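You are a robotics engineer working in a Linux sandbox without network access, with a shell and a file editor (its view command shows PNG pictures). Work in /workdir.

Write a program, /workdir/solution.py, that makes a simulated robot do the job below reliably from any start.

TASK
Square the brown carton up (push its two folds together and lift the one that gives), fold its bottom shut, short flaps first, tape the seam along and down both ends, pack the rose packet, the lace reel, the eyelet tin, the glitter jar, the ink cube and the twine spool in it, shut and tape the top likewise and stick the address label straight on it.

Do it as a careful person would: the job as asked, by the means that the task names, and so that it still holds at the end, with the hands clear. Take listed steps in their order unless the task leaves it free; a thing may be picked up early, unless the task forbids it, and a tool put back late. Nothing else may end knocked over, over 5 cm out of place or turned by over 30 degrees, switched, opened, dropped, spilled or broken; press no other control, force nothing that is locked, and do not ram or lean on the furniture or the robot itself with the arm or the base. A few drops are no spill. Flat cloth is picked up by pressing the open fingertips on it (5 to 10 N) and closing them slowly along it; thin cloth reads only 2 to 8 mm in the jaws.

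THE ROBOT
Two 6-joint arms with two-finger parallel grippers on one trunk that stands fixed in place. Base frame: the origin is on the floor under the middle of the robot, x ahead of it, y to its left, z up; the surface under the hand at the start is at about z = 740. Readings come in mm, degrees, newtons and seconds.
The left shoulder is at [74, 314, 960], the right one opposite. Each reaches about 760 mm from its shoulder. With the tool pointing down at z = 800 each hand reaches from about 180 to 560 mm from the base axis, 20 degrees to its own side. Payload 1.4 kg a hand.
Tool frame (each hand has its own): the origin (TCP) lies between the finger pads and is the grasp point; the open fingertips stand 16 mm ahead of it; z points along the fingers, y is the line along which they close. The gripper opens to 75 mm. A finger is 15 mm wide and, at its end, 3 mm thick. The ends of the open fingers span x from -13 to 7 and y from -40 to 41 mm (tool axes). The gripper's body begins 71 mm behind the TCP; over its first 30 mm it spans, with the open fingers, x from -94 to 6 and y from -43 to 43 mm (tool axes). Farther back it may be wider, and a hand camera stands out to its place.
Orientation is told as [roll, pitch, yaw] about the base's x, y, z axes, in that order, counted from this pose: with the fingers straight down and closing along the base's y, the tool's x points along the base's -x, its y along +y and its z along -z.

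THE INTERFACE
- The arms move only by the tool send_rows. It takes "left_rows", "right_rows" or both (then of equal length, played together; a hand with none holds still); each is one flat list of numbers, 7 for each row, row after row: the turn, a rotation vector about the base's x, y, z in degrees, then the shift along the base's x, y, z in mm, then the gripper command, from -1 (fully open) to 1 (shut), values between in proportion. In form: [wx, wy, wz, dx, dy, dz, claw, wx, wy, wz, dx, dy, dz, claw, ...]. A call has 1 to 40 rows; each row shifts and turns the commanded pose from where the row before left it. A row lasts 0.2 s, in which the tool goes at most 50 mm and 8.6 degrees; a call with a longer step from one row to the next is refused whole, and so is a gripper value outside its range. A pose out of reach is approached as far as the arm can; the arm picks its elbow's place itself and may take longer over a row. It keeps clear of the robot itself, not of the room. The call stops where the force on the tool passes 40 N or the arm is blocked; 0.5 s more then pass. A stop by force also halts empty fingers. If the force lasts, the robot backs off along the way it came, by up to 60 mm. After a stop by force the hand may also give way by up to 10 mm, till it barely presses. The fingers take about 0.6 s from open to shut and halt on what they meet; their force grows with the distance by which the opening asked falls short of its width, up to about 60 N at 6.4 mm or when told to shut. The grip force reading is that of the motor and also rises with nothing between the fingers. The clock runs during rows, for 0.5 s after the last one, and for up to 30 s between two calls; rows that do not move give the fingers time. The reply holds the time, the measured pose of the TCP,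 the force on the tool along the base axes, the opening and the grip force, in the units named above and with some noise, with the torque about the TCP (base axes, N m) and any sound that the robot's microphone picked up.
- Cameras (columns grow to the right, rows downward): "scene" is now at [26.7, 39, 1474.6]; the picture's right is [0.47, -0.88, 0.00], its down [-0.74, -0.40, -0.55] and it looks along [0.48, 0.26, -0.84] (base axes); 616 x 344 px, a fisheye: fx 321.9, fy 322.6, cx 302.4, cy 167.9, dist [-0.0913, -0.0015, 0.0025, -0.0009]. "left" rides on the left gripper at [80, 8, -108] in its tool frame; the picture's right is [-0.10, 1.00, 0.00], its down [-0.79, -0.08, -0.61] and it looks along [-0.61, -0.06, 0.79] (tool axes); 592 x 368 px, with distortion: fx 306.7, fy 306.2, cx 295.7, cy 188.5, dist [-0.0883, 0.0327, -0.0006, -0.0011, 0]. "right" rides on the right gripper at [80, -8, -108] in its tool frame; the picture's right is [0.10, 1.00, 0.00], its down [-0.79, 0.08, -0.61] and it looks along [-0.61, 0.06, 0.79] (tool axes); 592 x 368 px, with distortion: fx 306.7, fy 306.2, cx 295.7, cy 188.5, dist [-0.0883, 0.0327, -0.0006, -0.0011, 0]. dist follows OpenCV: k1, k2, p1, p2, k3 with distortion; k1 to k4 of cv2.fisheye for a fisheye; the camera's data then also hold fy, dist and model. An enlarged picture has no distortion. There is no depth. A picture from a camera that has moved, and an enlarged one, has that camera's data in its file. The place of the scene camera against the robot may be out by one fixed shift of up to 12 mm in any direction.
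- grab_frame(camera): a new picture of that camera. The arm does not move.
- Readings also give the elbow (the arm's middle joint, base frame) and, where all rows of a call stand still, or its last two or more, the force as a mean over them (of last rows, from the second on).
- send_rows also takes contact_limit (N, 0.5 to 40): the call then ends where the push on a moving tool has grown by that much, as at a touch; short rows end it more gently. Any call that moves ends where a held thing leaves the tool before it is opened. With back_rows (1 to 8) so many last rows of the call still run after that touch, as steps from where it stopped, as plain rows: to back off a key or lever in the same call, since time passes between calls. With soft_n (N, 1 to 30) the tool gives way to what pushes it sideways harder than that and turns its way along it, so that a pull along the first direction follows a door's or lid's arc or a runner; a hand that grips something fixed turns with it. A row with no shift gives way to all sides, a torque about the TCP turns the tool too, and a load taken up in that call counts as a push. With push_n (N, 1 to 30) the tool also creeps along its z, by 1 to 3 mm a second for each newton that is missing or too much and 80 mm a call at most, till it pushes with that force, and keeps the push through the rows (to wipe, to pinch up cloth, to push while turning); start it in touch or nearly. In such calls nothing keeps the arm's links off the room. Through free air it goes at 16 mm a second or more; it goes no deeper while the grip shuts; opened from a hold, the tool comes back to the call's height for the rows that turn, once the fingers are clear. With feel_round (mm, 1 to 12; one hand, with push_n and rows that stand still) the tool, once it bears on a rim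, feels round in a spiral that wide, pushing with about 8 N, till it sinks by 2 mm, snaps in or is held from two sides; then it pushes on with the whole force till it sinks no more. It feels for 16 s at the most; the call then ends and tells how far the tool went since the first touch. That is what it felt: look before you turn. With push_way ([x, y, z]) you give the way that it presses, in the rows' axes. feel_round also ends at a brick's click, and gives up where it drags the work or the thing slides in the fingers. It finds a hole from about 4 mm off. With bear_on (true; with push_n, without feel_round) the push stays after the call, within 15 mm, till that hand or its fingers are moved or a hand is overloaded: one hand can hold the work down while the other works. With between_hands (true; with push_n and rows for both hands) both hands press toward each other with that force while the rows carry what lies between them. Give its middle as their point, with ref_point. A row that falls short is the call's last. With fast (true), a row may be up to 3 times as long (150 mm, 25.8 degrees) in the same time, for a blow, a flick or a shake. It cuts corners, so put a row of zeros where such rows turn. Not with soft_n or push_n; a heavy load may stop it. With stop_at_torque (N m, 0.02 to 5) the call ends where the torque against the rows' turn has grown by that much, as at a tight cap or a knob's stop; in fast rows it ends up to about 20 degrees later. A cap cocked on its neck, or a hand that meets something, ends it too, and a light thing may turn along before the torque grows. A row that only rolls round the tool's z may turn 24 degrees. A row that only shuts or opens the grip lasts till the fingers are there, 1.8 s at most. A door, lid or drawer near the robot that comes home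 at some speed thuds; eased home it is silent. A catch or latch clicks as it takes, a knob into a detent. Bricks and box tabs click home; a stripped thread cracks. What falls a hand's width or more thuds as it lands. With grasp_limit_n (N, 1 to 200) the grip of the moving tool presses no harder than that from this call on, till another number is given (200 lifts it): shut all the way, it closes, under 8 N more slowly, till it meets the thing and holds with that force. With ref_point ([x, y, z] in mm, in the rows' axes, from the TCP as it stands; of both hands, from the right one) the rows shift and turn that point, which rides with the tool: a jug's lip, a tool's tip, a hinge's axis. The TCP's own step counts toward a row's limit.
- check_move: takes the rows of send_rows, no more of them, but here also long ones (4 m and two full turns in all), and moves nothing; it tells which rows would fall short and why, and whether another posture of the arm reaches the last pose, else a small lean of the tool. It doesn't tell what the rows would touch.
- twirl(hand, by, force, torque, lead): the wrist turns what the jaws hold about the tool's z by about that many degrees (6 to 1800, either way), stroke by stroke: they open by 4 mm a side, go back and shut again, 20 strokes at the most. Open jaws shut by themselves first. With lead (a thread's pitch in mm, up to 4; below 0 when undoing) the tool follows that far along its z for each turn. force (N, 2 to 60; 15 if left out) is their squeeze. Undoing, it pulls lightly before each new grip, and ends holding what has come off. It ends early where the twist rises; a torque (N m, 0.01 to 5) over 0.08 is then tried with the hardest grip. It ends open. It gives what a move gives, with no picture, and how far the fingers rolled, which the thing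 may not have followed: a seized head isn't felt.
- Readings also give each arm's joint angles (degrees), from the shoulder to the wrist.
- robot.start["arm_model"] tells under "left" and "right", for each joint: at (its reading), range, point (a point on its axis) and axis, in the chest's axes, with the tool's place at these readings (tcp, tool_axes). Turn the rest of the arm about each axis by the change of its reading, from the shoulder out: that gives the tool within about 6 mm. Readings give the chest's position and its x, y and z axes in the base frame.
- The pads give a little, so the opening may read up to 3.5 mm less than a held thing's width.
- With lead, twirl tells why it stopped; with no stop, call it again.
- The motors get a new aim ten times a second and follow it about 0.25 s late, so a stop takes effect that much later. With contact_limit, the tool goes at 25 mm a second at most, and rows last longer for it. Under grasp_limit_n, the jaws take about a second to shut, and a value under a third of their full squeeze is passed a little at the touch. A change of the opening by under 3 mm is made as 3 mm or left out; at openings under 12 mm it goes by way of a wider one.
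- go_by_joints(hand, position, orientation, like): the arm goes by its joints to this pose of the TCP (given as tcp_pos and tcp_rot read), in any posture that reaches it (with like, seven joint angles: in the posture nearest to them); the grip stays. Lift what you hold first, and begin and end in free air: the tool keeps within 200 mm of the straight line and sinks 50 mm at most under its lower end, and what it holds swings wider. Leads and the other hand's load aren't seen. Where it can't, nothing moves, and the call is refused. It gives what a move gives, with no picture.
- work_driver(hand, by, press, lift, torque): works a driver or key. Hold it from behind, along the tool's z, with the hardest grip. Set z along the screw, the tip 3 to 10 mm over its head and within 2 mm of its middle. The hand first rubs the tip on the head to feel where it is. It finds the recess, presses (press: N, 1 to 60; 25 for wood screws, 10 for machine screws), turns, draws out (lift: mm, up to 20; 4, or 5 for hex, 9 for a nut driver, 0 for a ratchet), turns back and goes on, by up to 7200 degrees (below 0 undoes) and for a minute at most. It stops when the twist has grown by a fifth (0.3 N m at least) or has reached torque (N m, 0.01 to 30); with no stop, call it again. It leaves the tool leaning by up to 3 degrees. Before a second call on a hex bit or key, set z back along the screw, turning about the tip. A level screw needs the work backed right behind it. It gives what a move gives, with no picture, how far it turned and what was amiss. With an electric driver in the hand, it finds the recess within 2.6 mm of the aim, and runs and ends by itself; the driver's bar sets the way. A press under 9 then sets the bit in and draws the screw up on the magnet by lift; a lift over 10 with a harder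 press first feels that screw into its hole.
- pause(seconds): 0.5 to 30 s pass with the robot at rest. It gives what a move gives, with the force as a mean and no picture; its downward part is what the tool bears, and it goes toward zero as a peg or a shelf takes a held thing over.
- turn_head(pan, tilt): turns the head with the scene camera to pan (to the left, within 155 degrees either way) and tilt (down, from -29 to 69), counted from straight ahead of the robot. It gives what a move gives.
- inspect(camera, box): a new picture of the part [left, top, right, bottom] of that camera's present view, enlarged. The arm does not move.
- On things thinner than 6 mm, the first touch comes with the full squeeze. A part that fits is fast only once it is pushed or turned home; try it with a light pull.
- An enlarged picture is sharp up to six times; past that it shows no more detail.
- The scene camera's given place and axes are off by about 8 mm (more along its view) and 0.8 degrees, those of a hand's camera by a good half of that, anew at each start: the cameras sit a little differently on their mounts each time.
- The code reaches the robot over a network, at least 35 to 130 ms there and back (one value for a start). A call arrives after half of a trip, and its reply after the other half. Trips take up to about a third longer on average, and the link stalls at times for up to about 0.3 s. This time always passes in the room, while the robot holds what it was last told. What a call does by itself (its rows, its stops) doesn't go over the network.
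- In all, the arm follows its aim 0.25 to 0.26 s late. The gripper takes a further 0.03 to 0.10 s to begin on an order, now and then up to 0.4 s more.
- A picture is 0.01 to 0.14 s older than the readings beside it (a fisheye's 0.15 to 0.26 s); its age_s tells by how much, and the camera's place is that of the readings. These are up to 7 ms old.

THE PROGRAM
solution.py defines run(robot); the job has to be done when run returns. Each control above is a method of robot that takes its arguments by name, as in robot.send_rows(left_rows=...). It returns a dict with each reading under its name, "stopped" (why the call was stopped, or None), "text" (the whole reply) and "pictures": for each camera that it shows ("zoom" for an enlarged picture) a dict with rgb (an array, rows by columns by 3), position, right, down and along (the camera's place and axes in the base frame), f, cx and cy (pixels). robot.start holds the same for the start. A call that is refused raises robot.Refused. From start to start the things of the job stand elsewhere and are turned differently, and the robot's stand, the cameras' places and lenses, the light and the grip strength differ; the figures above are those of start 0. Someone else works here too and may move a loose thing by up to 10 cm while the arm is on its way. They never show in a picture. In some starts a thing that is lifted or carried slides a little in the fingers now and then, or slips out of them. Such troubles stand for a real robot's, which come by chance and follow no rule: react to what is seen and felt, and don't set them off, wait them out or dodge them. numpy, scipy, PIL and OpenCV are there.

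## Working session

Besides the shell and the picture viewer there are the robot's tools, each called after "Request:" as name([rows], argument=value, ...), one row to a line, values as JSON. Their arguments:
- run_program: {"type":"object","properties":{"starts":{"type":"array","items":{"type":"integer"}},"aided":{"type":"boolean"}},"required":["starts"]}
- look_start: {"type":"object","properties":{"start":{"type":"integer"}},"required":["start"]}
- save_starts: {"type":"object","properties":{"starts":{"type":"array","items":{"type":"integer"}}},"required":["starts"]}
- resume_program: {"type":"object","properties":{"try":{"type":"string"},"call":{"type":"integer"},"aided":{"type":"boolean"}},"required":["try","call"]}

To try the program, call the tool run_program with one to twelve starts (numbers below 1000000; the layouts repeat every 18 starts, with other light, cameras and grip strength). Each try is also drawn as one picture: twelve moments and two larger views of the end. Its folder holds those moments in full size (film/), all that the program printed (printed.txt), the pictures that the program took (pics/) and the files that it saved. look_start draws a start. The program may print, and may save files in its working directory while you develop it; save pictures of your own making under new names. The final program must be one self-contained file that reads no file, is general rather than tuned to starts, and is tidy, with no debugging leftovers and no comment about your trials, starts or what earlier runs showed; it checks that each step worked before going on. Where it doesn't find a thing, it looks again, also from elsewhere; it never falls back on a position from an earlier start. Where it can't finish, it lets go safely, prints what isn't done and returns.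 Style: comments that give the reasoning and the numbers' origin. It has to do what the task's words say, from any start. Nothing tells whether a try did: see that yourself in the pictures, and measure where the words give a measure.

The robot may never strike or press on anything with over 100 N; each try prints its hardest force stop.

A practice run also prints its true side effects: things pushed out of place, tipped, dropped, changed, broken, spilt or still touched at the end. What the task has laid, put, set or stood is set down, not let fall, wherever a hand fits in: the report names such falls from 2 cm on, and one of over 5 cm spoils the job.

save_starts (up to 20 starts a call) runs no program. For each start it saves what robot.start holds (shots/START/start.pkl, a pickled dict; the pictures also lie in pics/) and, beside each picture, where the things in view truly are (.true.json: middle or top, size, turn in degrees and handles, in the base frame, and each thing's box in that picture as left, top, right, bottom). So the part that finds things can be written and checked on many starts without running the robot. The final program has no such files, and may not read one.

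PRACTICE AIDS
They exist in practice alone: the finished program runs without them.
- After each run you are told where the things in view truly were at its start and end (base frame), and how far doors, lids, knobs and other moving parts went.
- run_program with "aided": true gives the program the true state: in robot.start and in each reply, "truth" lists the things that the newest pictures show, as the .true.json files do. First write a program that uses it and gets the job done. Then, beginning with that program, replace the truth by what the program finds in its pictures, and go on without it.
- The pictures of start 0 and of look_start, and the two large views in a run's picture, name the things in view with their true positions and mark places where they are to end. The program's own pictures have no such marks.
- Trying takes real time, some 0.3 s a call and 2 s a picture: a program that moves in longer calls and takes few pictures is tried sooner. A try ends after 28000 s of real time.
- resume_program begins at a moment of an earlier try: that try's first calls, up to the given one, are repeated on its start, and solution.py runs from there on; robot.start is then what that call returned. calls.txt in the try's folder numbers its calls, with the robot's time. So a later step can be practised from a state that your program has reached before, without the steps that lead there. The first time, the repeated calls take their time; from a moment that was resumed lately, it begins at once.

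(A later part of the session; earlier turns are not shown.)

```bash
cd /workdir; cat src/07_things.py src/08_setup.py
```

```text
# --------------------------------------------------------------------------- loose things

# Colours as Cameras.hues gives them (the table is zero): the mean, and how far from it counts.
WHITE = vec((0.17, -0.12, 0.55), (0.12, 0.12, 0.28))
PALE = vec((0.19, -0.11, 0.20), (0.12, 0.11, 0.70))
TEAL = vec((-0.30, -0.09, -0.10), (0.20, 0.14, 0.80))
PINK = vec((0.55, -0.29, 0.08), (0.18, 0.14, 0.45))
GOLD = vec((0.45, 0.65, -0.25), (0.25, 0.33, 0.70))
PURPLE = vec((0.57, -0.80, -0.60), (0.33, 0.40, 1.00))
WOOD = vec((0.41, 0.25, 0.07), (0.14, 0.15, 0.40))
RED = vec((1.25, -0.08, -0.90), (0.42, 0.25, 0.90))
GLARING_RED = vec((1.05, -0.08, -0.70), (0.50, 0.21, 1.10))
BOARD_COLOUR = vec((0.42, 0.21, -0.50), (0.20, 0.19, 3.00))
BLACK = vec((0.20, -0.15, -1.50), (0.25, 0.20, 0.75))


class Patch:
    """A level disc (size: radius) or rectangle (size: half sides) of one colour on a thing."""

    def __init__(self, colour, height, size, centre=(0, 0), hole=None):
        self.colour, self.height, self.size, self.centre, self.hole = colour, height, size, centre, hole
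        self.radius = norm(vec(*centre)) + norm(np.atleast_1d(size))

    def pattern(self, cells, cell):
        """Weights that score 1 where the patch has its colour and a 4 mm rim round it has not."""
        def beyond(size):
            return norm(cells - self.centre) - size if np.isscalar(size) else (np.abs(cells - self.centre) - size).max(-1)

        outward = beyond(self.size)
        if self.hole is not None:
            outward = np.maximum(outward, -beyond(self.hole))
        inside = np.clip(0.5 - outward / cell, 0, 1)
        rim = np.clip(0.5 - (outward - 4) / cell, 0, 1) - inside
        inside *= 0.1 + np.exp(np.minimum(outward, 0) / 4)        # the edge tells most about the place
        return (inside / inside.sum() - rim / rim.sum()).astype(np.float32)


class Thing:
    """Something to be found and handled.

    It looks the same when turned by `symmetry` (0 if round).  A match has to score `least`,
    which is about two thirds of what it scores in plain view.  A hand's camera looks for the
    patches `close_up`, if there are any.
    """

    def __init__(self, name, size, symmetry, least, patches, close_up=None):
        self.name, self.size, self.symmetry = name, vec(*size), symmetry
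        self.least, self.patches, self.close_up = least, patches, close_up or patches
        self.hard_to_see = False
        self.radius = norm(self.size[:2]) / 2 if symmetry else size[0] / 2
        self.height = size[2]
        self.place = None

    def blocks(self, place=None):
        """A box round it, or two crossed ones for a round thing."""
        place, half = place or self.place, self.size / 2
        if self.symmetry:
            return [Block(place(0, 0, TABLE + half[2]), place.axes, half)]
        return [Block(place(0, 0, TABLE + half[2]), turn(EZ, yaw), half * (0.95, 0.5, 1)) for yaw in (0, 60, 120)]


class Gun(Thing):
    """The tape gun on its side.  Its frame: the handle's middle, u toward the roller."""

    def blocks(self, place=None):
        place = place or self.place
        parts = ((3, 0, 65, 13), (127, 28, 50, 50), (205, -16, 42, 32), (52, 38, 18, 28))
        return [Block(place(u, v, TABLE + 29), place.axes, (a, b, 29)) for u, v, a, b in parts]


def things_of_the_job():
    """Sizes and marks as measured in pictures."""
    return (
        Thing("rose packet", (85, 52, 34), 180, 0.45,
              [Patch(WHITE, 34, (37, 21)), Patch(TEAL, 34, (42.5, 26), hole=(37, 21))]),
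        Thing("lace reel", (54, 54, 26), 0, 0.57, [Patch(WHITE, 26, 17.5), Patch(PINK, 26, 27, hole=17.5)]),
        Thing("eyelet tin", (52, 52, 26), 0, 0.6, [Patch(PALE, 26, 25.5)]),
        Thing("ink cube", (50, 50, 24), 90, 0.28, [Patch(PURPLE, 24, (25, 25)), Patch(PURPLE, 2, (25, 25))]),
        Thing("glitter jar", (45, 45, 39), 0, 0.52, [Patch(WHITE, 40, 16), Patch(GOLD, 40, 22.5, hole=16)]),
        Thing("twine spool", (46, 46, 38), 0, 0.65, [Patch(WOOD, 38, 23)]),
        Gun("tape gun", (307, 125, 58), 360, 0.45,
            [Patch(RED, 57, 36, (127, 27.5)), Patch(BLACK, 55, 12.5, (233, -33)), Patch(RED, 42, (62, 12), (3, 0))],
            [Patch(GLARING_RED, 57, 36, (127, 27.5)), Patch(GLARING_RED, 42, (62, 12), (3, 0))]),
        Thing("address label", (114, 76, 75), 180, 0.55, [Patch(WHITE, 75, (57, 38))]))


class Terrain:
    """Where the table ends and where it holds things that are none of the job's."""

    XS, YS, CELL = np.arange(120, 880, 4), np.arange(-860, 620, 4), 4
    HEIGHT = TABLE + 62               # of the stapler, the tallest of those near the work

    def __init__(self, eyes, survey, known):
        points = grid(self.XS, self.YS, [TABLE])[:, :, 0]
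        bare = eyes.is_table(survey, eyes.plan_view(survey, self.XS, self.YS)).astype(np.uint8)
        table = np.zeros_like(bare)
        cv2.fillConvexPoly(table, cv2.convexHull(cv2.findNonZero(cv2.morphologyEx(bare, cv2.MORPH_OPEN, np.ones((7, 7))))), 1)
        for block in known:
            grown = Block(block.centre, block.axes, block.half + 8)
            bare |= np.isfinite(grown.entry(survey.position, points - survey.position))
        others = cv2.morphologyEx((1 - bare) & (table | (points[..., 0] > 620)), cv2.MORPH_OPEN, np.ones((4, 4)))
        self.to_edge, self.to_others = (self.CELL * (cv2.distanceTransform(free, cv2.DIST_L2, 5) - 0.5)
                                        for free in (table, 1 - others))
        self.near_edge = float(points[:, np.abs(self.YS + 50) < 200][table[:, np.abs(self.YS + 50) < 200] > 0, 0].min())

    def read(self, distances, points):
        return sample(distances, (points[..., 1::-1] - (self.YS[0], self.XS[0])) / self.CELL)

    def distance(self, points):
        return np.hypot(np.maximum(self.read(self.to_others, points), 0), np.maximum(points[..., 2] - self.HEIGHT, 0))


class Eyes(Cameras):
    """Finds things in pictures."""

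    def likeness(self, view, rgb, colour):
        spread = colour[1] * ((1.25, 1.25, 2.2) if view.arm else 1)         # a hand shades what it looks at
        return 1 / (1 + (((self.hues(view, rgb) - colour[0]) / spread)**2).sum(-1)**3).astype(np.float32)

    def match(self, view, thing, centre, reach, cell, yaws, base=TABLE, taken=()):
        """Lays each patch's plane out flat and slides the patch over it: best score and place."""
        patches = thing.close_up if view.arm else thing.patches
        span = int(max(patch.radius for patch in patches) / cell) + int(6 / cell)
        ticks = [np.arange(-n - span, n + span + 1) * cell for n in (np.ones(2) * reach / cell).astype(int)]
        xs, ys = centre[0] + ticks[0], centre[1] + ticks[1]
        cells = grid(*[np.arange(-span, span + 1) * cell] * 2)
        letters = np.ones((1 + 2 * int(1.6 / cell),) * 2)         # closing wipes out the print
        maps = [cv2.morphologyEx(self.likeness(view, self.plan_view(view, xs, ys, base + patch.height), patch.colour),
                                 cv2.MORPH_CLOSE, letters) for patch in patches]
        spots = grid(xs[span:-span], ys[span:-span], [TABLE])[:, :, 0]
        free = np.ones(spots.shape[:2], bool)
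        for block in taken:
            free &= block.distance(spots) > 10
        best = (-1, None)
        for yaw in yaws:
            own = cells @ Place(ZERO, yaw).axes[:2, :2]
            scores = free * np.mean([cv2.matchTemplate(image, patch.pattern(own, cell), cv2.TM_CCORR)
                                     for image, patch in zip(maps, patches)], 0)
            if scores.max() > best[0]:
                best = scores.max(), Place(spots[np.unravel_index(scores.argmax(), free.shape)], yaw)
        return best

    def find(self, view, thing, centre, reach, yaws=None, base=TABLE, taken=()):
        """A thing's place within `reach` of a point, coarsely and then finely; None if not there."""
        size = max(patch.radius for patch in thing.patches)
        step = 200 / size if thing.symmetry else 0                # degrees that move its rim 3.5 mm
        low, high = yaws or (0, thing.symmetry)
        place = self.match(view, thing, centre, reach, 2, np.arange(low, high + 0.1, step or 1), base, taken)[1]
        for reach, cell, part in ((5, 1, 0.33), (2, 0.5, 0.1)):
            turns = np.unique(place.yaw + step * part * np.arange(-3, 4))
            score, place = self.match(view, thing, place.centre, reach, cell, turns, base)
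        self.score = score
        return place if score > thing.least else None

    def contour(self, view, carton):
        """The carton's outline in a view: plate numbers, points in the plates' frames, and for each
        the way along the edge and the way out.  Only points that nothing hides or backs are kept."""
        plates, rows = carton.plates(), []
        for number, plate in enumerate(plates):
            eye = (view.position - plate.centre) @ plate.axes
            for along, out, side, face in itertools.product((0, 1), (0, 1), (-1, 1), (-1, 1)):
                if along != out and (eye[out] * side > plate.half[out]) != (eye[2] * face > plate.half[2]):
                    count = int(plate.half[along] / 4)
                    points = np.zeros((count, 3)) + plate.half * (side * np.eye(3)[out] + face * EZ)
                    points[:, along] = np.linspace(4 - plate.half[along], plate.half[along] - 4, count)
                    rows += [np.r_[number, point, np.eye(3)[along], side * np.eye(3)[out] + face * EZ] for point in points]
        rows = np.array(rows)
        points, tangents, normals = on_plates(plates, rows)
        pixels, across = across_edges(view, points, tangents, 0.3 * normals)
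        rays = view.rays(pixels + 2 * across)
        clear = np.isinf([plate.entry(view.position, view.rays(pixels + k * across)) for plate in plates for k in (2, 7)]).all(0)
        for arm in self.rig.arms:
            centres, radii = arm.balls(arm.joints)
            clear &= (norm(np.cross(rays[:, None], centres - view.position)) > radii + 6).all(1)
        return rows[clear & view.shows(points, 8)]

    def fit_carton(self, view, carton, loose, reach, most_twist):
        """Shifts, turns and bends the carton's model onto its outline; also tells what share of that fits."""
        board = cv2.GaussianBlur(self.likeness(view, cv2.GaussianBlur(view.rgb, (0, 0), 0.8), BOARD_COLOUR), (0, 0), 0.8)

        def outline(model, rows):
            points, tangents, normals = on_plates(model.plates(), rows)
            return across_edges(view, points, tangents, 0.3 * normals)

        rows = self.contour(view, carton)
        points, across = on_plates(carton.plates(), rows)[0], outline(carton, rows)[1]
        shifts = grid(*[np.arange(-reach, reach + 1, 5)] * 2, [0]).reshape(-1, 1, 3)
        best = (-1, None)
        for twist in np.linspace(-most_twist, most_twist, max(11, most_twist // 3 + 1)):
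            pixels = view.pixels(carton.place.centre + (points - carton.place.centre) @ turn(EZ, twist).T + shifts)
            scores = (sample(board, pixels - 7 * across) * (1 - sample(board, pixels + 7 * across))).sum(1)
            if scores.max() > best[0]:
                best = scores.max(), carton.but(place=carton.place.moved((*shifts[scores.argmax(), 0, :2], twist)))
        carton, values = best[1], np.zeros(8)
        spreads = vec(15, 15, 5, *[15 if name in loose else 1 for name in ("corner", "short", "short", "long", "long")])
        for pixel_reach in (25, 16, 9, 5, 3):
            rows = self.contour(view, carton.varied(values))
            pixels, across = outline(carton.varied(values), rows)
            steps = np.arange(-pixel_reach - 2, pixel_reach + 2.1, 0.5)
            offsets, heights = steepest(-np.gradient(profiles(board, pixels, across, steps), 0.5, axis=1), steps, pixel_reach)
            good = (heights > 0.12) & (np.abs(offsets) < pixel_reach)
            if good.sum() < 20:
                return 0, None
            found = (pixels + offsets[:, None] * across)[good]
            values = fit(lambda v: ((view.pixels(on_plates(carton.varied(v).plates(), rows[good])[0]) - found) * across[good]).sum(1),
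                         values, spreads, pixel_reach / 2.5, rounds=2)
        self.score, self.seen = good.mean(), (view, pixels, good)
        return good.mean(), carton.varied(values)

    def survey(self, low=(170, -820), high=(830, 570)):
        """Enlarged scene pictures of a part of the table, joined as if seen straight down."""
        counts = np.ceil(np.subtract(high, low) / 380).astype(int)
        xs, ys = (np.linspace(a, b, n + 1) for a, b, n in zip(low, high, counts))
        return self.stitch([self.take(around=grid(xs[i:i + 2] + (-15, 15), ys[j:j + 2] + (-15, 15), [TABLE]).reshape(-1, 3))
                            for i in range(counts[0]) for j in range(counts[1])], low, high)

    def stitch(self, tiles, low, high, cell=0.7):
        xs, ys = np.arange(low[0], high[0] + 90, cell), np.arange(low[1] - 60, high[1] + 60, cell)
        rgb = 0
        for view in [self.corrected(self.latest["scene"])] + tiles:
            plan = self.plan_view(view, xs, ys)
            rgb = np.where(plan.any(-1, keepdims=True), plan, rgb)
        x, y, z = view.position
        joined = View(dict(rgb=rgb, position=view.position, right=EY, down=EX, along=-EZ, f=(z - TABLE) / cell,
                           cx=(y - ys[0]) / cell, cy=(x - xs[0]) / cell))
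        joined.camera, joined.arm = "scene", None
        return joined


# ---------------------------------------------------------------------------- getting ready

class Setup:
    """What the robot knows of the table, and how it comes to know it."""

    def __init__(self, robot):
        self.rig = Rig(robot)
        self.eyes = Eyes(self.rig)
        self.left, self.right = self.rig.arms
        *self.items, self.gun, self.label = things_of_the_job()
        self.carton = None

    def attempt(self, step, *args, tries=3):
        """Does a step; if it fails, gets the hands clear and tries again."""
        for left in reversed(range(tries)):
            try:
                return step(*args)
            except Trouble as trouble:
                print(f"At {self.rig.reply['clock']:.0f} s: {trouble}.")
                self.withdraw()
                if not left:
                    raise

    def withdraw(self):
        """Lets go of any flap, backs both hands off, puts back what they carry, and parks them."""
        rig = self.rig
        for arm in rig.arms[::-1]:                              # the left hand tends to be the one that holds
            if arm.put_back and arm.width < 15:                 # it has fallen out
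                arm.release()
            if 1.5 < arm.width < 6:
                rig.grip(arm, 35)
            rig.back_off(arm)
        for arm in rig.arms * 2:                                # one may have to wait for the other
            with contextlib.suppress(Trouble):
                if arm.put_back:
                    arm.put_back()
                rig.park(arm)

    def note(self, thing, place):
        """Remembers where a thing lies, or with None that it has left the table."""
        thing.place = place
        self.rig.obstacles[thing.name] = thing.blocks() if place else []

    def note_carton(self, carton):
        self.carton = carton
        self.rig.obstacles["carton"] = carton.plates()

    def calibrate(self):
        """Both hands look at the flat carton from many postures; that shows their errors."""
        rig, eyes = self.rig, self.eyes
        rig.park()
        rig.read(rig.robot.turn_head(**HEAD))
        eyes.latest.clear()
        rig.obstacles["back"] = [Block(vec(900, 0, 900), np.eye(3), (340, 900, 300))]
        place = eyes.find_flat_carton()
        halves = [[place(u + a, b, TABLE) for a in (-135, 135) for b in (-165, 165)] for u in (-15, 185)]
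        views = [eyes.take(around=half) for half in halves]
        outline, normals = flat_outline()
        beside = place.centre + ((outline + 25 * normals) * (1, 1, 0) + TABLE * EZ) @ place.axes.T
        for arm in rig.arms:
            for joints in eyes.viewpoints(arm, place, 15):
                try:
                    rig.travel(arm, Aim(*arm.chain(joints)[:2]), FULL_OPEN)
                except Trouble:
                    continue                                    # one view less does no harm
                views.append(eyes.take(arm))
            rig.park(arm)
            eyes.learn_table([view for view in views if view.arm is arm], beside)
        if place.off(eyes.find_flat_carton())[0] > 8:
            raise Trouble("the carton was moved while the cameras looked at it")
        self.views = views
        self.note_carton(Carton(eyes.calibrate(views, place), lying=True, corner=2))
        for arm in rig.arms:
            rig.forget_aim(arm, told=arm.told)

    def survey(self):
        """Finds everything on the table."""
        rig, eyes = self.rig, self.eyes
        rig.park()
        view = self.view = eyes.survey()
        known = self.carton.plates()
        searches = [(self.gun, vec(390, -500, 0), (220, 260), (-45, 55)), (self.label, vec(650, -280, 0), (190, 240), None)]
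        for thing, centre, reach, yaws in searches + [(item, vec(470, 70, 0), (290, 420), None) for item in self.items]:
            self.note(thing, eyes.find(view, thing, centre, reach, yaws, taken=known))
            if thing.place is None:
                raise Trouble(f"the {thing.name} is not to be seen")
            if thing is not self.label:
                known += thing.blocks()
        rig.terrain = Terrain(eyes, view, known)
        # The instruction card leans back from 485 mm behind the table's near edge.
        rig.obstacles["back"] = [Block(vec(rig.terrain.near_edge + 700, 0, 880), np.eye(3), (200, 900, 140))]
        feeder = self.feeder()
        rig.obstacles["feeder"] = [Block(feeder(25, 0, TABLE + 36), feeder.axes, (61, 63, 36))]

    def feeder(self):
        """The label's place, with u pointing into its feeder."""
        return Place(self.label.place.centre, wrap(self.label.place.yaw, 180))
```

```bash
cd /workdir; cat src/09_handling.py src/13_pack.py
```

```text
# ------------------------------------------------------------------- handling small things

GENTLE = 10                           # N: holds any of the six things and dents none
HOVER = 75                            # mm back from a grasp, where the hand's camera sees the thing


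class Grasp:
    """How a hand holds a thing: it leans by `pitch` toward `yaw`, counted from the thing's own."""

    def __init__(self, arm, thing, yaw, pitch):
        self.arm, self.thing, self.yaw, self.pitch = arm, thing, yaw, pitch
        self.opening = min(thing.size[1] + 20, FULL_OPEN)

    def at(self, place, base=TABLE):
        """The aim with the thing standing at a place.  A high hold leaves room to its neighbours."""
        axes = leaning(heading(place.yaw + self.yaw), self.pitch)
        pads = place(0, 0, base + self.thing.height - 8)
        return Aim(pads + axes @ vec(3, 0, 9), axes)


class Handling(Setup):
    """Picks things up, sets them down and drags them."""

    def fits(self, arm, aims, opening, ignore=()):
        """Room that a hand has at some aims close to the table, to limits and to other things."""
        room = arm.room(*aims)
        if room > 0:
            joints = [arm.solve(aim.tip, aim.axes)[0] for aim in aims]
            room = min(room, self.rig.gap(arm, joints, opening, TABLE - 8, ignore).min() + 3)
        return room

    def ease(self, grasp, place):
        aim = grasp.at(place)
        aims = aim, aim.back(HOVER), aim.shifted(50 * EZ)
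        return self.fits(grasp.arm, aims, grasp.opening, [grasp.thing.name])

    def grasps(self, arm, thing, place, steepest_lean=45):
        """The best grasp for each lean that has one, the most upright and roomy first."""
        outward = yaw_of(place.centre - arm.points[0]) - place.yaw
        yaws = np.arange(0, 360, thing.symmetry) if thing.symmetry else outward + np.arange(-90, 91, 15)
        rated = []
        for pitch in range(-10, steepest_lean + 1, 5):
            options = [Grasp(arm, thing, yaw, pitch) for yaw in yaws]
            room, grasp = max(((min(self.ease(g, place), 12) - abs(wrap(g.yaw - outward)) / 90, g)
                               for g in options), key=lambda pair: pair[0])
            if room > 1:
                rated.append((room - abs(pitch) / 2, grasp))
        return [grasp for _, grasp in sorted(rated, key=lambda pair: -pair[0])]

    def look_for(self, thing, *arms):
        """Parks the arms (or those given) and finds a thing anew, near its old place and then anywhere."""
        self.rig.park(*arms)
        others = [block for name, blocks in self.rig.obstacles.items() if name not in (thing.name, "feeder", "back")
                  for block in blocks]
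        near = [block.centre + vec(x, y, 0) for block in thing.blocks() for x in (-165, 165) for y in (-165, 165)]
        yaws = (thing.place.yaw - 20, thing.place.yaw + 20) if thing is self.gun else None
        place = (self.eyes.find(self.eyes.take(around=near), thing, thing.place.centre, 130, yaws, taken=others)
                 or self.eyes.find(self.eyes.survey(), thing, vec(470, -100, 0), (290, 600), taken=others))
        if place is None:
            raise Trouble(f"the {thing.name} is not to be seen")
        self.note(thing, place)

    def still_there(self, arm, thing):
        """Checks a thing's place with the hand's camera; False if it has been moved far."""
        old = thing.place
        yaws = (old.yaw - 12, old.yaw + 12) if thing.symmetry else None
        place = self.eyes.find(self.eyes.take(arm), thing, old.centre, 12, yaws)
        if place:
            self.note(thing, place if thing.symmetry else Place(place.centre, old.yaw))
        elif not thing.hard_to_see:
            # If the scene camera finds it unmoved, glare or shade is at fault, and that place will do.
            self.look_for(thing, arm)
            thing.hard_to_see = old.off(thing.place)[0] < 6
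            return False
        thing.hard_to_see = False
        return True

    def pick(self, grasp):
        """Lifts a thing.  False, with the hand empty and clear, if the plan has to be made anew."""
        rig, arm, thing = self.rig, grasp.arm, grasp.thing
        rig.travel(arm, grasp.at(thing.place).back(HOVER), grasp.opening)
        if not self.still_there(arm, thing):
            return False
        aim = grasp.at(thing.place)
        rig.move(arm, aim.back(45))
        rig.settle(arm, within=1.5)
        if rig.move(arm, aim, may_stop=True, contact_limit=18):
            rig.grip(arm, 0, GENTLE)
            if self.holds(grasp) and rig.shift(arm, 50 * EZ, rest=1, may_stop=True) and self.holds(grasp):
                middle = (thing.place(0, 0, TABLE + thing.height / 2) - aim.tip) @ aim.axes
                arm.take(vec((*middle, thing.radius)), functools.partial(self.put, grasp, thing.place))
                self.rig.obstacles[thing.name] = []
                return True
        self.let_go(grasp)
        self.look_for(thing, arm)
        return False

    def holds(self, grasp):
        return -7 < grasp.arm.width - grasp.thing.size[1] < 3

    def let_go(self, grasp, opening=None):
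        arm = grasp.arm
        self.rig.grip(arm, opening or grasp.opening)
        arm.release()
        self.rig.move(arm, arm.aim.back(HOVER - 15) if arm.aim.tip[2] < TABLE + 40 else arm.aim)

    def put(self, grasp, place):
        """Carries a held thing to a place on the table and sets it down."""
        rig, arm, aim = self.rig, grasp.arm, grasp.at(place)
        rig.travel(arm, aim.shifted(50 * EZ))
        rig.move(arm, aim.shifted(8 * EZ))
        rig.move(arm, aim.shifted(-EZ), step=3)
        self.let_go(grasp)
        self.note(grasp.thing, place)

    def pressing(self, place, spot, yaw, pitch):
        """The aim for both fingertips to lie on a spot (u, v, z) of a thing at a place."""
        axes = leaning(heading(place.yaw + yaw), pitch)
        return Aim(place(*spot) - 7 * axes[:, 0], axes)

    def plan_drag(self, arm, name, start, end, spots, span):
        """The spot, yaw, lean and opening with which a hand best drags a thing; None if there are none.

        `span` tells how far apart the fingertips may stand for a yaw; the farther, the better they turn it.
        """
        end = Place(end.centre, start.yaw + wrap(end.yaw - start.yaw))
        outward = np.mean([yaw_of(place.centre - arm.points[0]) - place.yaw for place in (start, end)])
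        best = (0, None)
        for spot, pitch, yaw in itertools.product(spots, (20, 30, 40, 48, 55), outward + vec(0, -20, 20, -40, 40)):
            aims = [self.pressing(place, spot, yaw, pitch) for place in (start, end)]
            aims += [aims[0].toward(aims[1], 0.5)] + [aim.back(60) for aim in aims]
            room, opening = self.fits(arm, aims, span(yaw), [name]), span(yaw)
            rating = min(room, 12) + opening / 5 - pitch / 20
            if room > 1 and rating > best[0]:
                best = rating, ((spot, yaw, pitch), opening)
        return best[1]

    def drag(self, arm, start, end, hold, force):
        """Presses on a thing with both fingertips and slides it; they grip better than the table."""
        rig = self.rig
        first, last = (self.pressing(place, *hold) for place in (start, end))
        rig.move(arm, first.shifted(8 * EZ))
        rig.settle(arm, within=1.5)
        height = rig.bear(arm, first, -force * EZ)[2] * EZ
        pull = 0.4 * force * unit(last.tip - first.tip + 1e-6)
        rig.move(arm, *[aim.shifted(height).pushing(pull - force * EZ) for aim in (first, last)], step=8, rest=1)
        rig.push_home(arm, force)
        rig.lift_off(arm, 20 * EZ - 45 * last.axes[:, 2])

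    def room_at(self, thing, points, radius):
        """Gaps that a disc at each of some points on the table leaves to everything else."""
        terrain = self.rig.terrain
        room = np.minimum(terrain.distance(points), terrain.read(terrain.to_edge, points) + 15)
        for name, blocks in self.rig.obstacles.items():
            for block in blocks if name != thing.name else ():
                room = np.minimum(room, block.distance(points))
        return room - radius

    def plan_move(self, thing, keep_out):
        """A grasp, and a free place outside some blocks where the left hand can take it again."""
        spots = grid(np.arange(225, 680, 8), np.arange(0, 580, 8), [TABLE + 10]).reshape(-1, 3)
        radius = (thing.radius + thing.size[0] / 2) / 2
        room = self.room_at(thing, spots, radius)
        usable = (room > 16) & (np.min([block.distance(spots) for block in keep_out], 0) > thing.radius + 3)
        stretch = np.maximum(norm(at_height(self.left.points[0], TABLE) - spots) - 450, 0)
        # Just enough room for fingers is best: that leaves the most for the things to come.
        cost = np.abs(room - 30) * np.where(room < 30, 2, 0.1) + stretch / 5 + norm(spots - thing.place.centre) / 60
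        spots = spots[usable][np.argsort(cost[usable])]
        for arm in self.rig.arms:
            near = spots[norm(spots - at_height(arm.points[0], TABLE)) < 620]
            for grasp in self.grasps(arm, thing, thing.place):
                for spot in near[:150:3]:
                    for swing in (0, -30, 30, -60, 60):
                        place = Place(spot, yaw_of(spot - arm.points[0]) - grasp.yaw + swing)
                        if self.ease(grasp, place) > 4:
                            return grasp, place
        return None

    def plan_fetch(self, thing):
        """For a thing that lies too far off, or askew: a drag after which a hand can take it."""
        def span(yaw):
            length, width, _ = thing.size
            return min(length / abs(sin(yaw) + 1e-6), width / abs(cos(yaw)), 2 * thing.radius, 93) - 18

        start = thing.place
        shifts = grid(np.arange(-150, 21, 10), np.arange(-120, 121, 10), [0]).reshape(-1, 3)
        ends = start(0, 0, TABLE + 10) + shifts[norm(shifts) > 35]        # it turns more readily as it slides
        room = self.room_at(thing, np.linspace(start(0, 0, TABLE + 10), ends, 9)[1:], thing.radius)
        for arm in sorted(self.rig.arms, key=lambda arm: norm(start.centre - arm.points[0])):
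            cost = norm(ends - arm.points[0]) / 8 - np.minimum(room[-1], 20) - 4 * np.minimum(room.min(0), 0)
            for end in ends[np.argsort(cost)[:40:4]]:
                place = Place(end, start.yaw + wrap(yaw_of(end - arm.points[0]) - start.yaw, thing.symmetry or 1))
                if any(self.grasps(hand, thing, place) for hand in self.rig.arms):
                    plan = self.plan_drag(arm, thing.name, start, place, [(0, 0, TABLE + thing.height)], span)
                    if plan:
                        return arm, place, *plan
        return None

    def move_aside(self, thing, keep_out):
        """Takes a thing to the left, out of some blocks.  False if there is no way to do it now."""
        for _ in range(5):
            move = self.plan_move(thing, keep_out)
            if move:
                self.rig.park(*[arm for arm in self.rig.arms if arm is not move[0].arm])
                if self.pick(move[0]):
                    self.put(*move)
                    return True
                continue
            fetch = self.plan_fetch(thing)
            if fetch is None:
                return False
            arm, end, hold, opening = fetch
            self.rig.park(*[other for other in self.rig.arms if other is not arm])
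            self.rig.travel(arm, self.pressing(thing.place, *hold).back(60), opening)
            if self.still_there(arm, thing):
                self.drag(arm, thing.place, end, hold, 5)
                self.note(thing, end)
                self.look_for(thing)
        return False


# ------------------------------------------------------------------- turning over, packing

FLOOR = TABLE + 2 * BOARD

# The short flaps will sweep both ends of the box, so everything goes into three rows across its
# middle.  For each place: u (to the right) and v (away from the robot) where a thing is set
# down, the height of what it stands on, and the least and most that the hand can lean there.
PLACES = {"lace reel": (-23, 18, 0, (-8, -4)), "eyelet tin": (31, 18, 0, (11, 20)), "rose packet": (0, -20, 0, (-4, 6)),
          "glitter jar": (27, 1, 0, (9, 19)), "twine spool": (-21, 1, 0, (-8, -3)), "ink cube": (3, 1, 38, (-4, 8))}


class Packing(Taping):
    """Turns the carton right way up and fills it."""

    def quarter_turn(self):
        """Tips the carton away from the robot, squeezed between the two hands' shut fingertips.

        They hold it near its centre of gravity, where their friction is enough for it to follow
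        as they twist by 77 degrees; the table does the rest.  With half the squeeze it slides.
        """
        rig, place = self.rig, self.seam()
        # Of the spots that are held: u, how far the edge that it tips over is ahead, and the height.
        along, ahead, height = (-26, 78, 154) if self.carton.on_end else (-30, 154, 112)
        inward = {arm: -arm.side * place.v for arm in rig.arms}
        spots = {arm: place(along, 0, TABLE) - (WIDTH / 2 + BOARD + 1) * way for arm, way in inward.items()}

        def aim(arm, u, z, twist, out=0, force=0):
            return Aim(spots[arm] + u * place.u + z * EZ - out * inward[arm],
                       turn(place.v, twist) @ leaning(inward[arm], 48, -place.u)).pushing(force * inward[arm])

        def both(*stages, **options):
            rig.follow({arm: [aim(arm, *stage) for stage in stages] for arm in rig.arms}, **options)

        for arm in rig.arms:
            rig.travel(arm, aim(arm, 0, height + 15, -55, 28), 0)
        both((0, height, -55, 8))
        rig.settle(*rig.arms, within=1.5)
        both((0, height, -55), (0, height, -55, -2, 3), step=3, rest=1)
        for arm, way in inward.items():
            spots[arm] = spots[arm] + way * ((arm.pose.tip - spots[arm]) @ way)
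        both((0, height, -55, 0, 15), step=4, rest=1)
        summit = np.degrees(np.arctan2(ahead, height))
        both(*[(0, 8 + ahead * sin(min(angle, summit)) + height * cos(min(angle, summit)), angle - 55, 0, 15)
               for angle in (0, 15, 30, 45, 60, 77)], step=6)
        both((10, ahead + 22, 22, 0, 15), (25, ahead + 2, 22, 0, 15), step=4, rest=1)
        self.mark("landed")
        if max((arm.lag @ way for arm, way in inward.items())) > 12:
            raise Trouble("the carton slipped from between the hands")
        both((25, ahead + 2, 22), (25, ahead + 2, 22, 10), step=4)
        both((25, ahead + 30, 0, 40))
        return place(along + 25, 0, 0)

    def turn_over(self):
        """Bottom up and right way up, the carton has the same outline; only the tape tells which it is."""
        held = self.carton.place.centre
        for _ in range(5):
            place, corner = Place(held, self.seam().yaw), self.carton.corner
            shut = Carton(place, corner=corner, short=(90, 90), long=(90, 90))
            self.see_carton(["corner"], [shut, shut.but(place=Place(place(26, 0, 0), place.yaw), on_end=True)])
            if not self.carton.on_end and self.taped_share() < 0.5:
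                self.note_carton(Carton(self.carton.place, corner=self.carton.corner, shut_below=True))
                return self.see_carton(["corner"])
            on_end, held = self.carton.on_end, self.quarter_turn()
            held = held - 30 * place.u * on_end
        raise Trouble("the carton does not turn over")

    def crosswise(self):
        """The carton's place with u to the right."""
        return Place(self.carton.place.centre, -90 + wrap(self.carton.place.yaw + 90, 180))

    def way_in(self, aim):
        """Aims from above the flaps down to near one in the box.  High up, the hand must lean to reach."""
        outward = unit(at_height(aim.tip - self.left.points[0], 0))
        middle = self.crosswise()(0, 0, 0)
        return [Aim(at_height(aim.tip + share * (middle - aim.tip), TABLE + z), turn(np.cross(outward, EZ), lean) @ aim.axes)
                for z, lean, share in ((235, 16, 0.5), (165, 5, 0.5), (115, 0, 0.3), (90, 0, 0))]

    def in_box(self, grasp):
        """The aim that sets a held thing on its place, tilted if the hand cannot lean as it did."""
        box, thing = self.crosswise(), grasp.thing
        u, v, height, leans = PLACES[thing.name]
        lean = np.clip(grasp.pitch, *leans)
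        tilt = lean - grasp.pitch
        foot = box(u, v, FLOOR + height + thing.size[0] / 2 * sin(abs(tilt)))
        own = Place(ZERO, box.yaw - grasp.yaw)
        upright, rotation = grasp.at(own, 0), turn(box.v, -tilt)
        return Aim(foot + rotation @ upright.tip, rotation @ upright.axes)

    def take_for_packing(self, thing):
        """Picks a thing up with a lean that suits its place in the box."""
        low, high = PLACES[thing.name][3]
        for _ in range(6):
            grasps = [g for g in self.grasps(self.left, thing, thing.place) if low - 16 <= g.pitch <= high + 16]
            if not grasps and not self.move_aside(thing, self.round_carton()):
                break
            grasp = min(grasps, key=lambda g: max(low - g.pitch, g.pitch - high, 0) // 6, default=None)
            if grasp and self.pick(grasp):
                return grasp
        raise Trouble(f"the left hand gets no hold on the {thing.name}")

    def round_carton(self):
        box = self.crosswise()
        return [Block(box(200, 0, TABLE), box.axes, (LENGTH / 2 + 255, 190, 50))]

    def pack(self, name):
        rig, arm, thing = self.rig, self.left, next(item for item in self.items if item.name == name)
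        grasp = self.take_for_packing(thing)
        self.see_carton(park=False)
        aim = self.in_box(grasp)
        way = self.way_in(aim)
        rig.travel(arm, way[0])
        if not self.holds(grasp):
            raise Trouble(f"the {thing.name} slipped out of the fingers")
        self.mark("way0")
        rig.move(arm, *way[1:], step=15)
        self.mark("way3")
        rig.settle(arm, within=1.2)
        self.mark("settled")
        rig.move(arm, aim.shifted(10 * EZ), step=8)
        rig.move(arm, aim.shifted(-EZ), step=3)
        self.mark("set")
        rig.grip(arm, thing.size[1] + 6)
        arm.release()
        rig.move(arm, aim.shifted(30 * EZ), step=8)
        u, v = PLACES[thing.name][:2]
        if abs(v) > 5:
            self.push_to_wall(thing, u, v, aim.axes)
        rig.move(arm, *way[::-1], step=20)
        box = self.crosswise()
        rig.travel(arm, Aim(box(-70, 0, TABLE + 235), leaning(box.u, 0)), FULL_OPEN)
        self.packed(thing)

    def push_to_wall(self, thing, u, v, axes):
        """The hand is too wide to set a thing down by a wall, so the shut fingers push it there."""
        rig, arm, box, side = self.rig, self.left, self.crosswise(), np.sign(v)
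        # The fingers' backs slope; they meet its upper edge 8 mm from their middle.
        first, last = abs(v) - thing.size[1] / 2 - 8 - 5, WIDTH / 2 - thing.size[1] - 8
        aims = [Aim(box(u, side * at, FLOOR + thing.height - 13) + 3 * axes[:, 0], axes) for at in (first, last)]
        rig.grip(arm, 0)
        rig.move(arm, aims[0].shifted(28 * EZ), aims[0], step=8)
        rig.move(arm, aims[1], step=4)
        rig.settle(arm, within=1.5)
        self.mark("pushed")
        rig.move(arm, aims[1].shifted(20 * EZ - 4 * side * box.v))

    def packed(self, thing):
        pass
```

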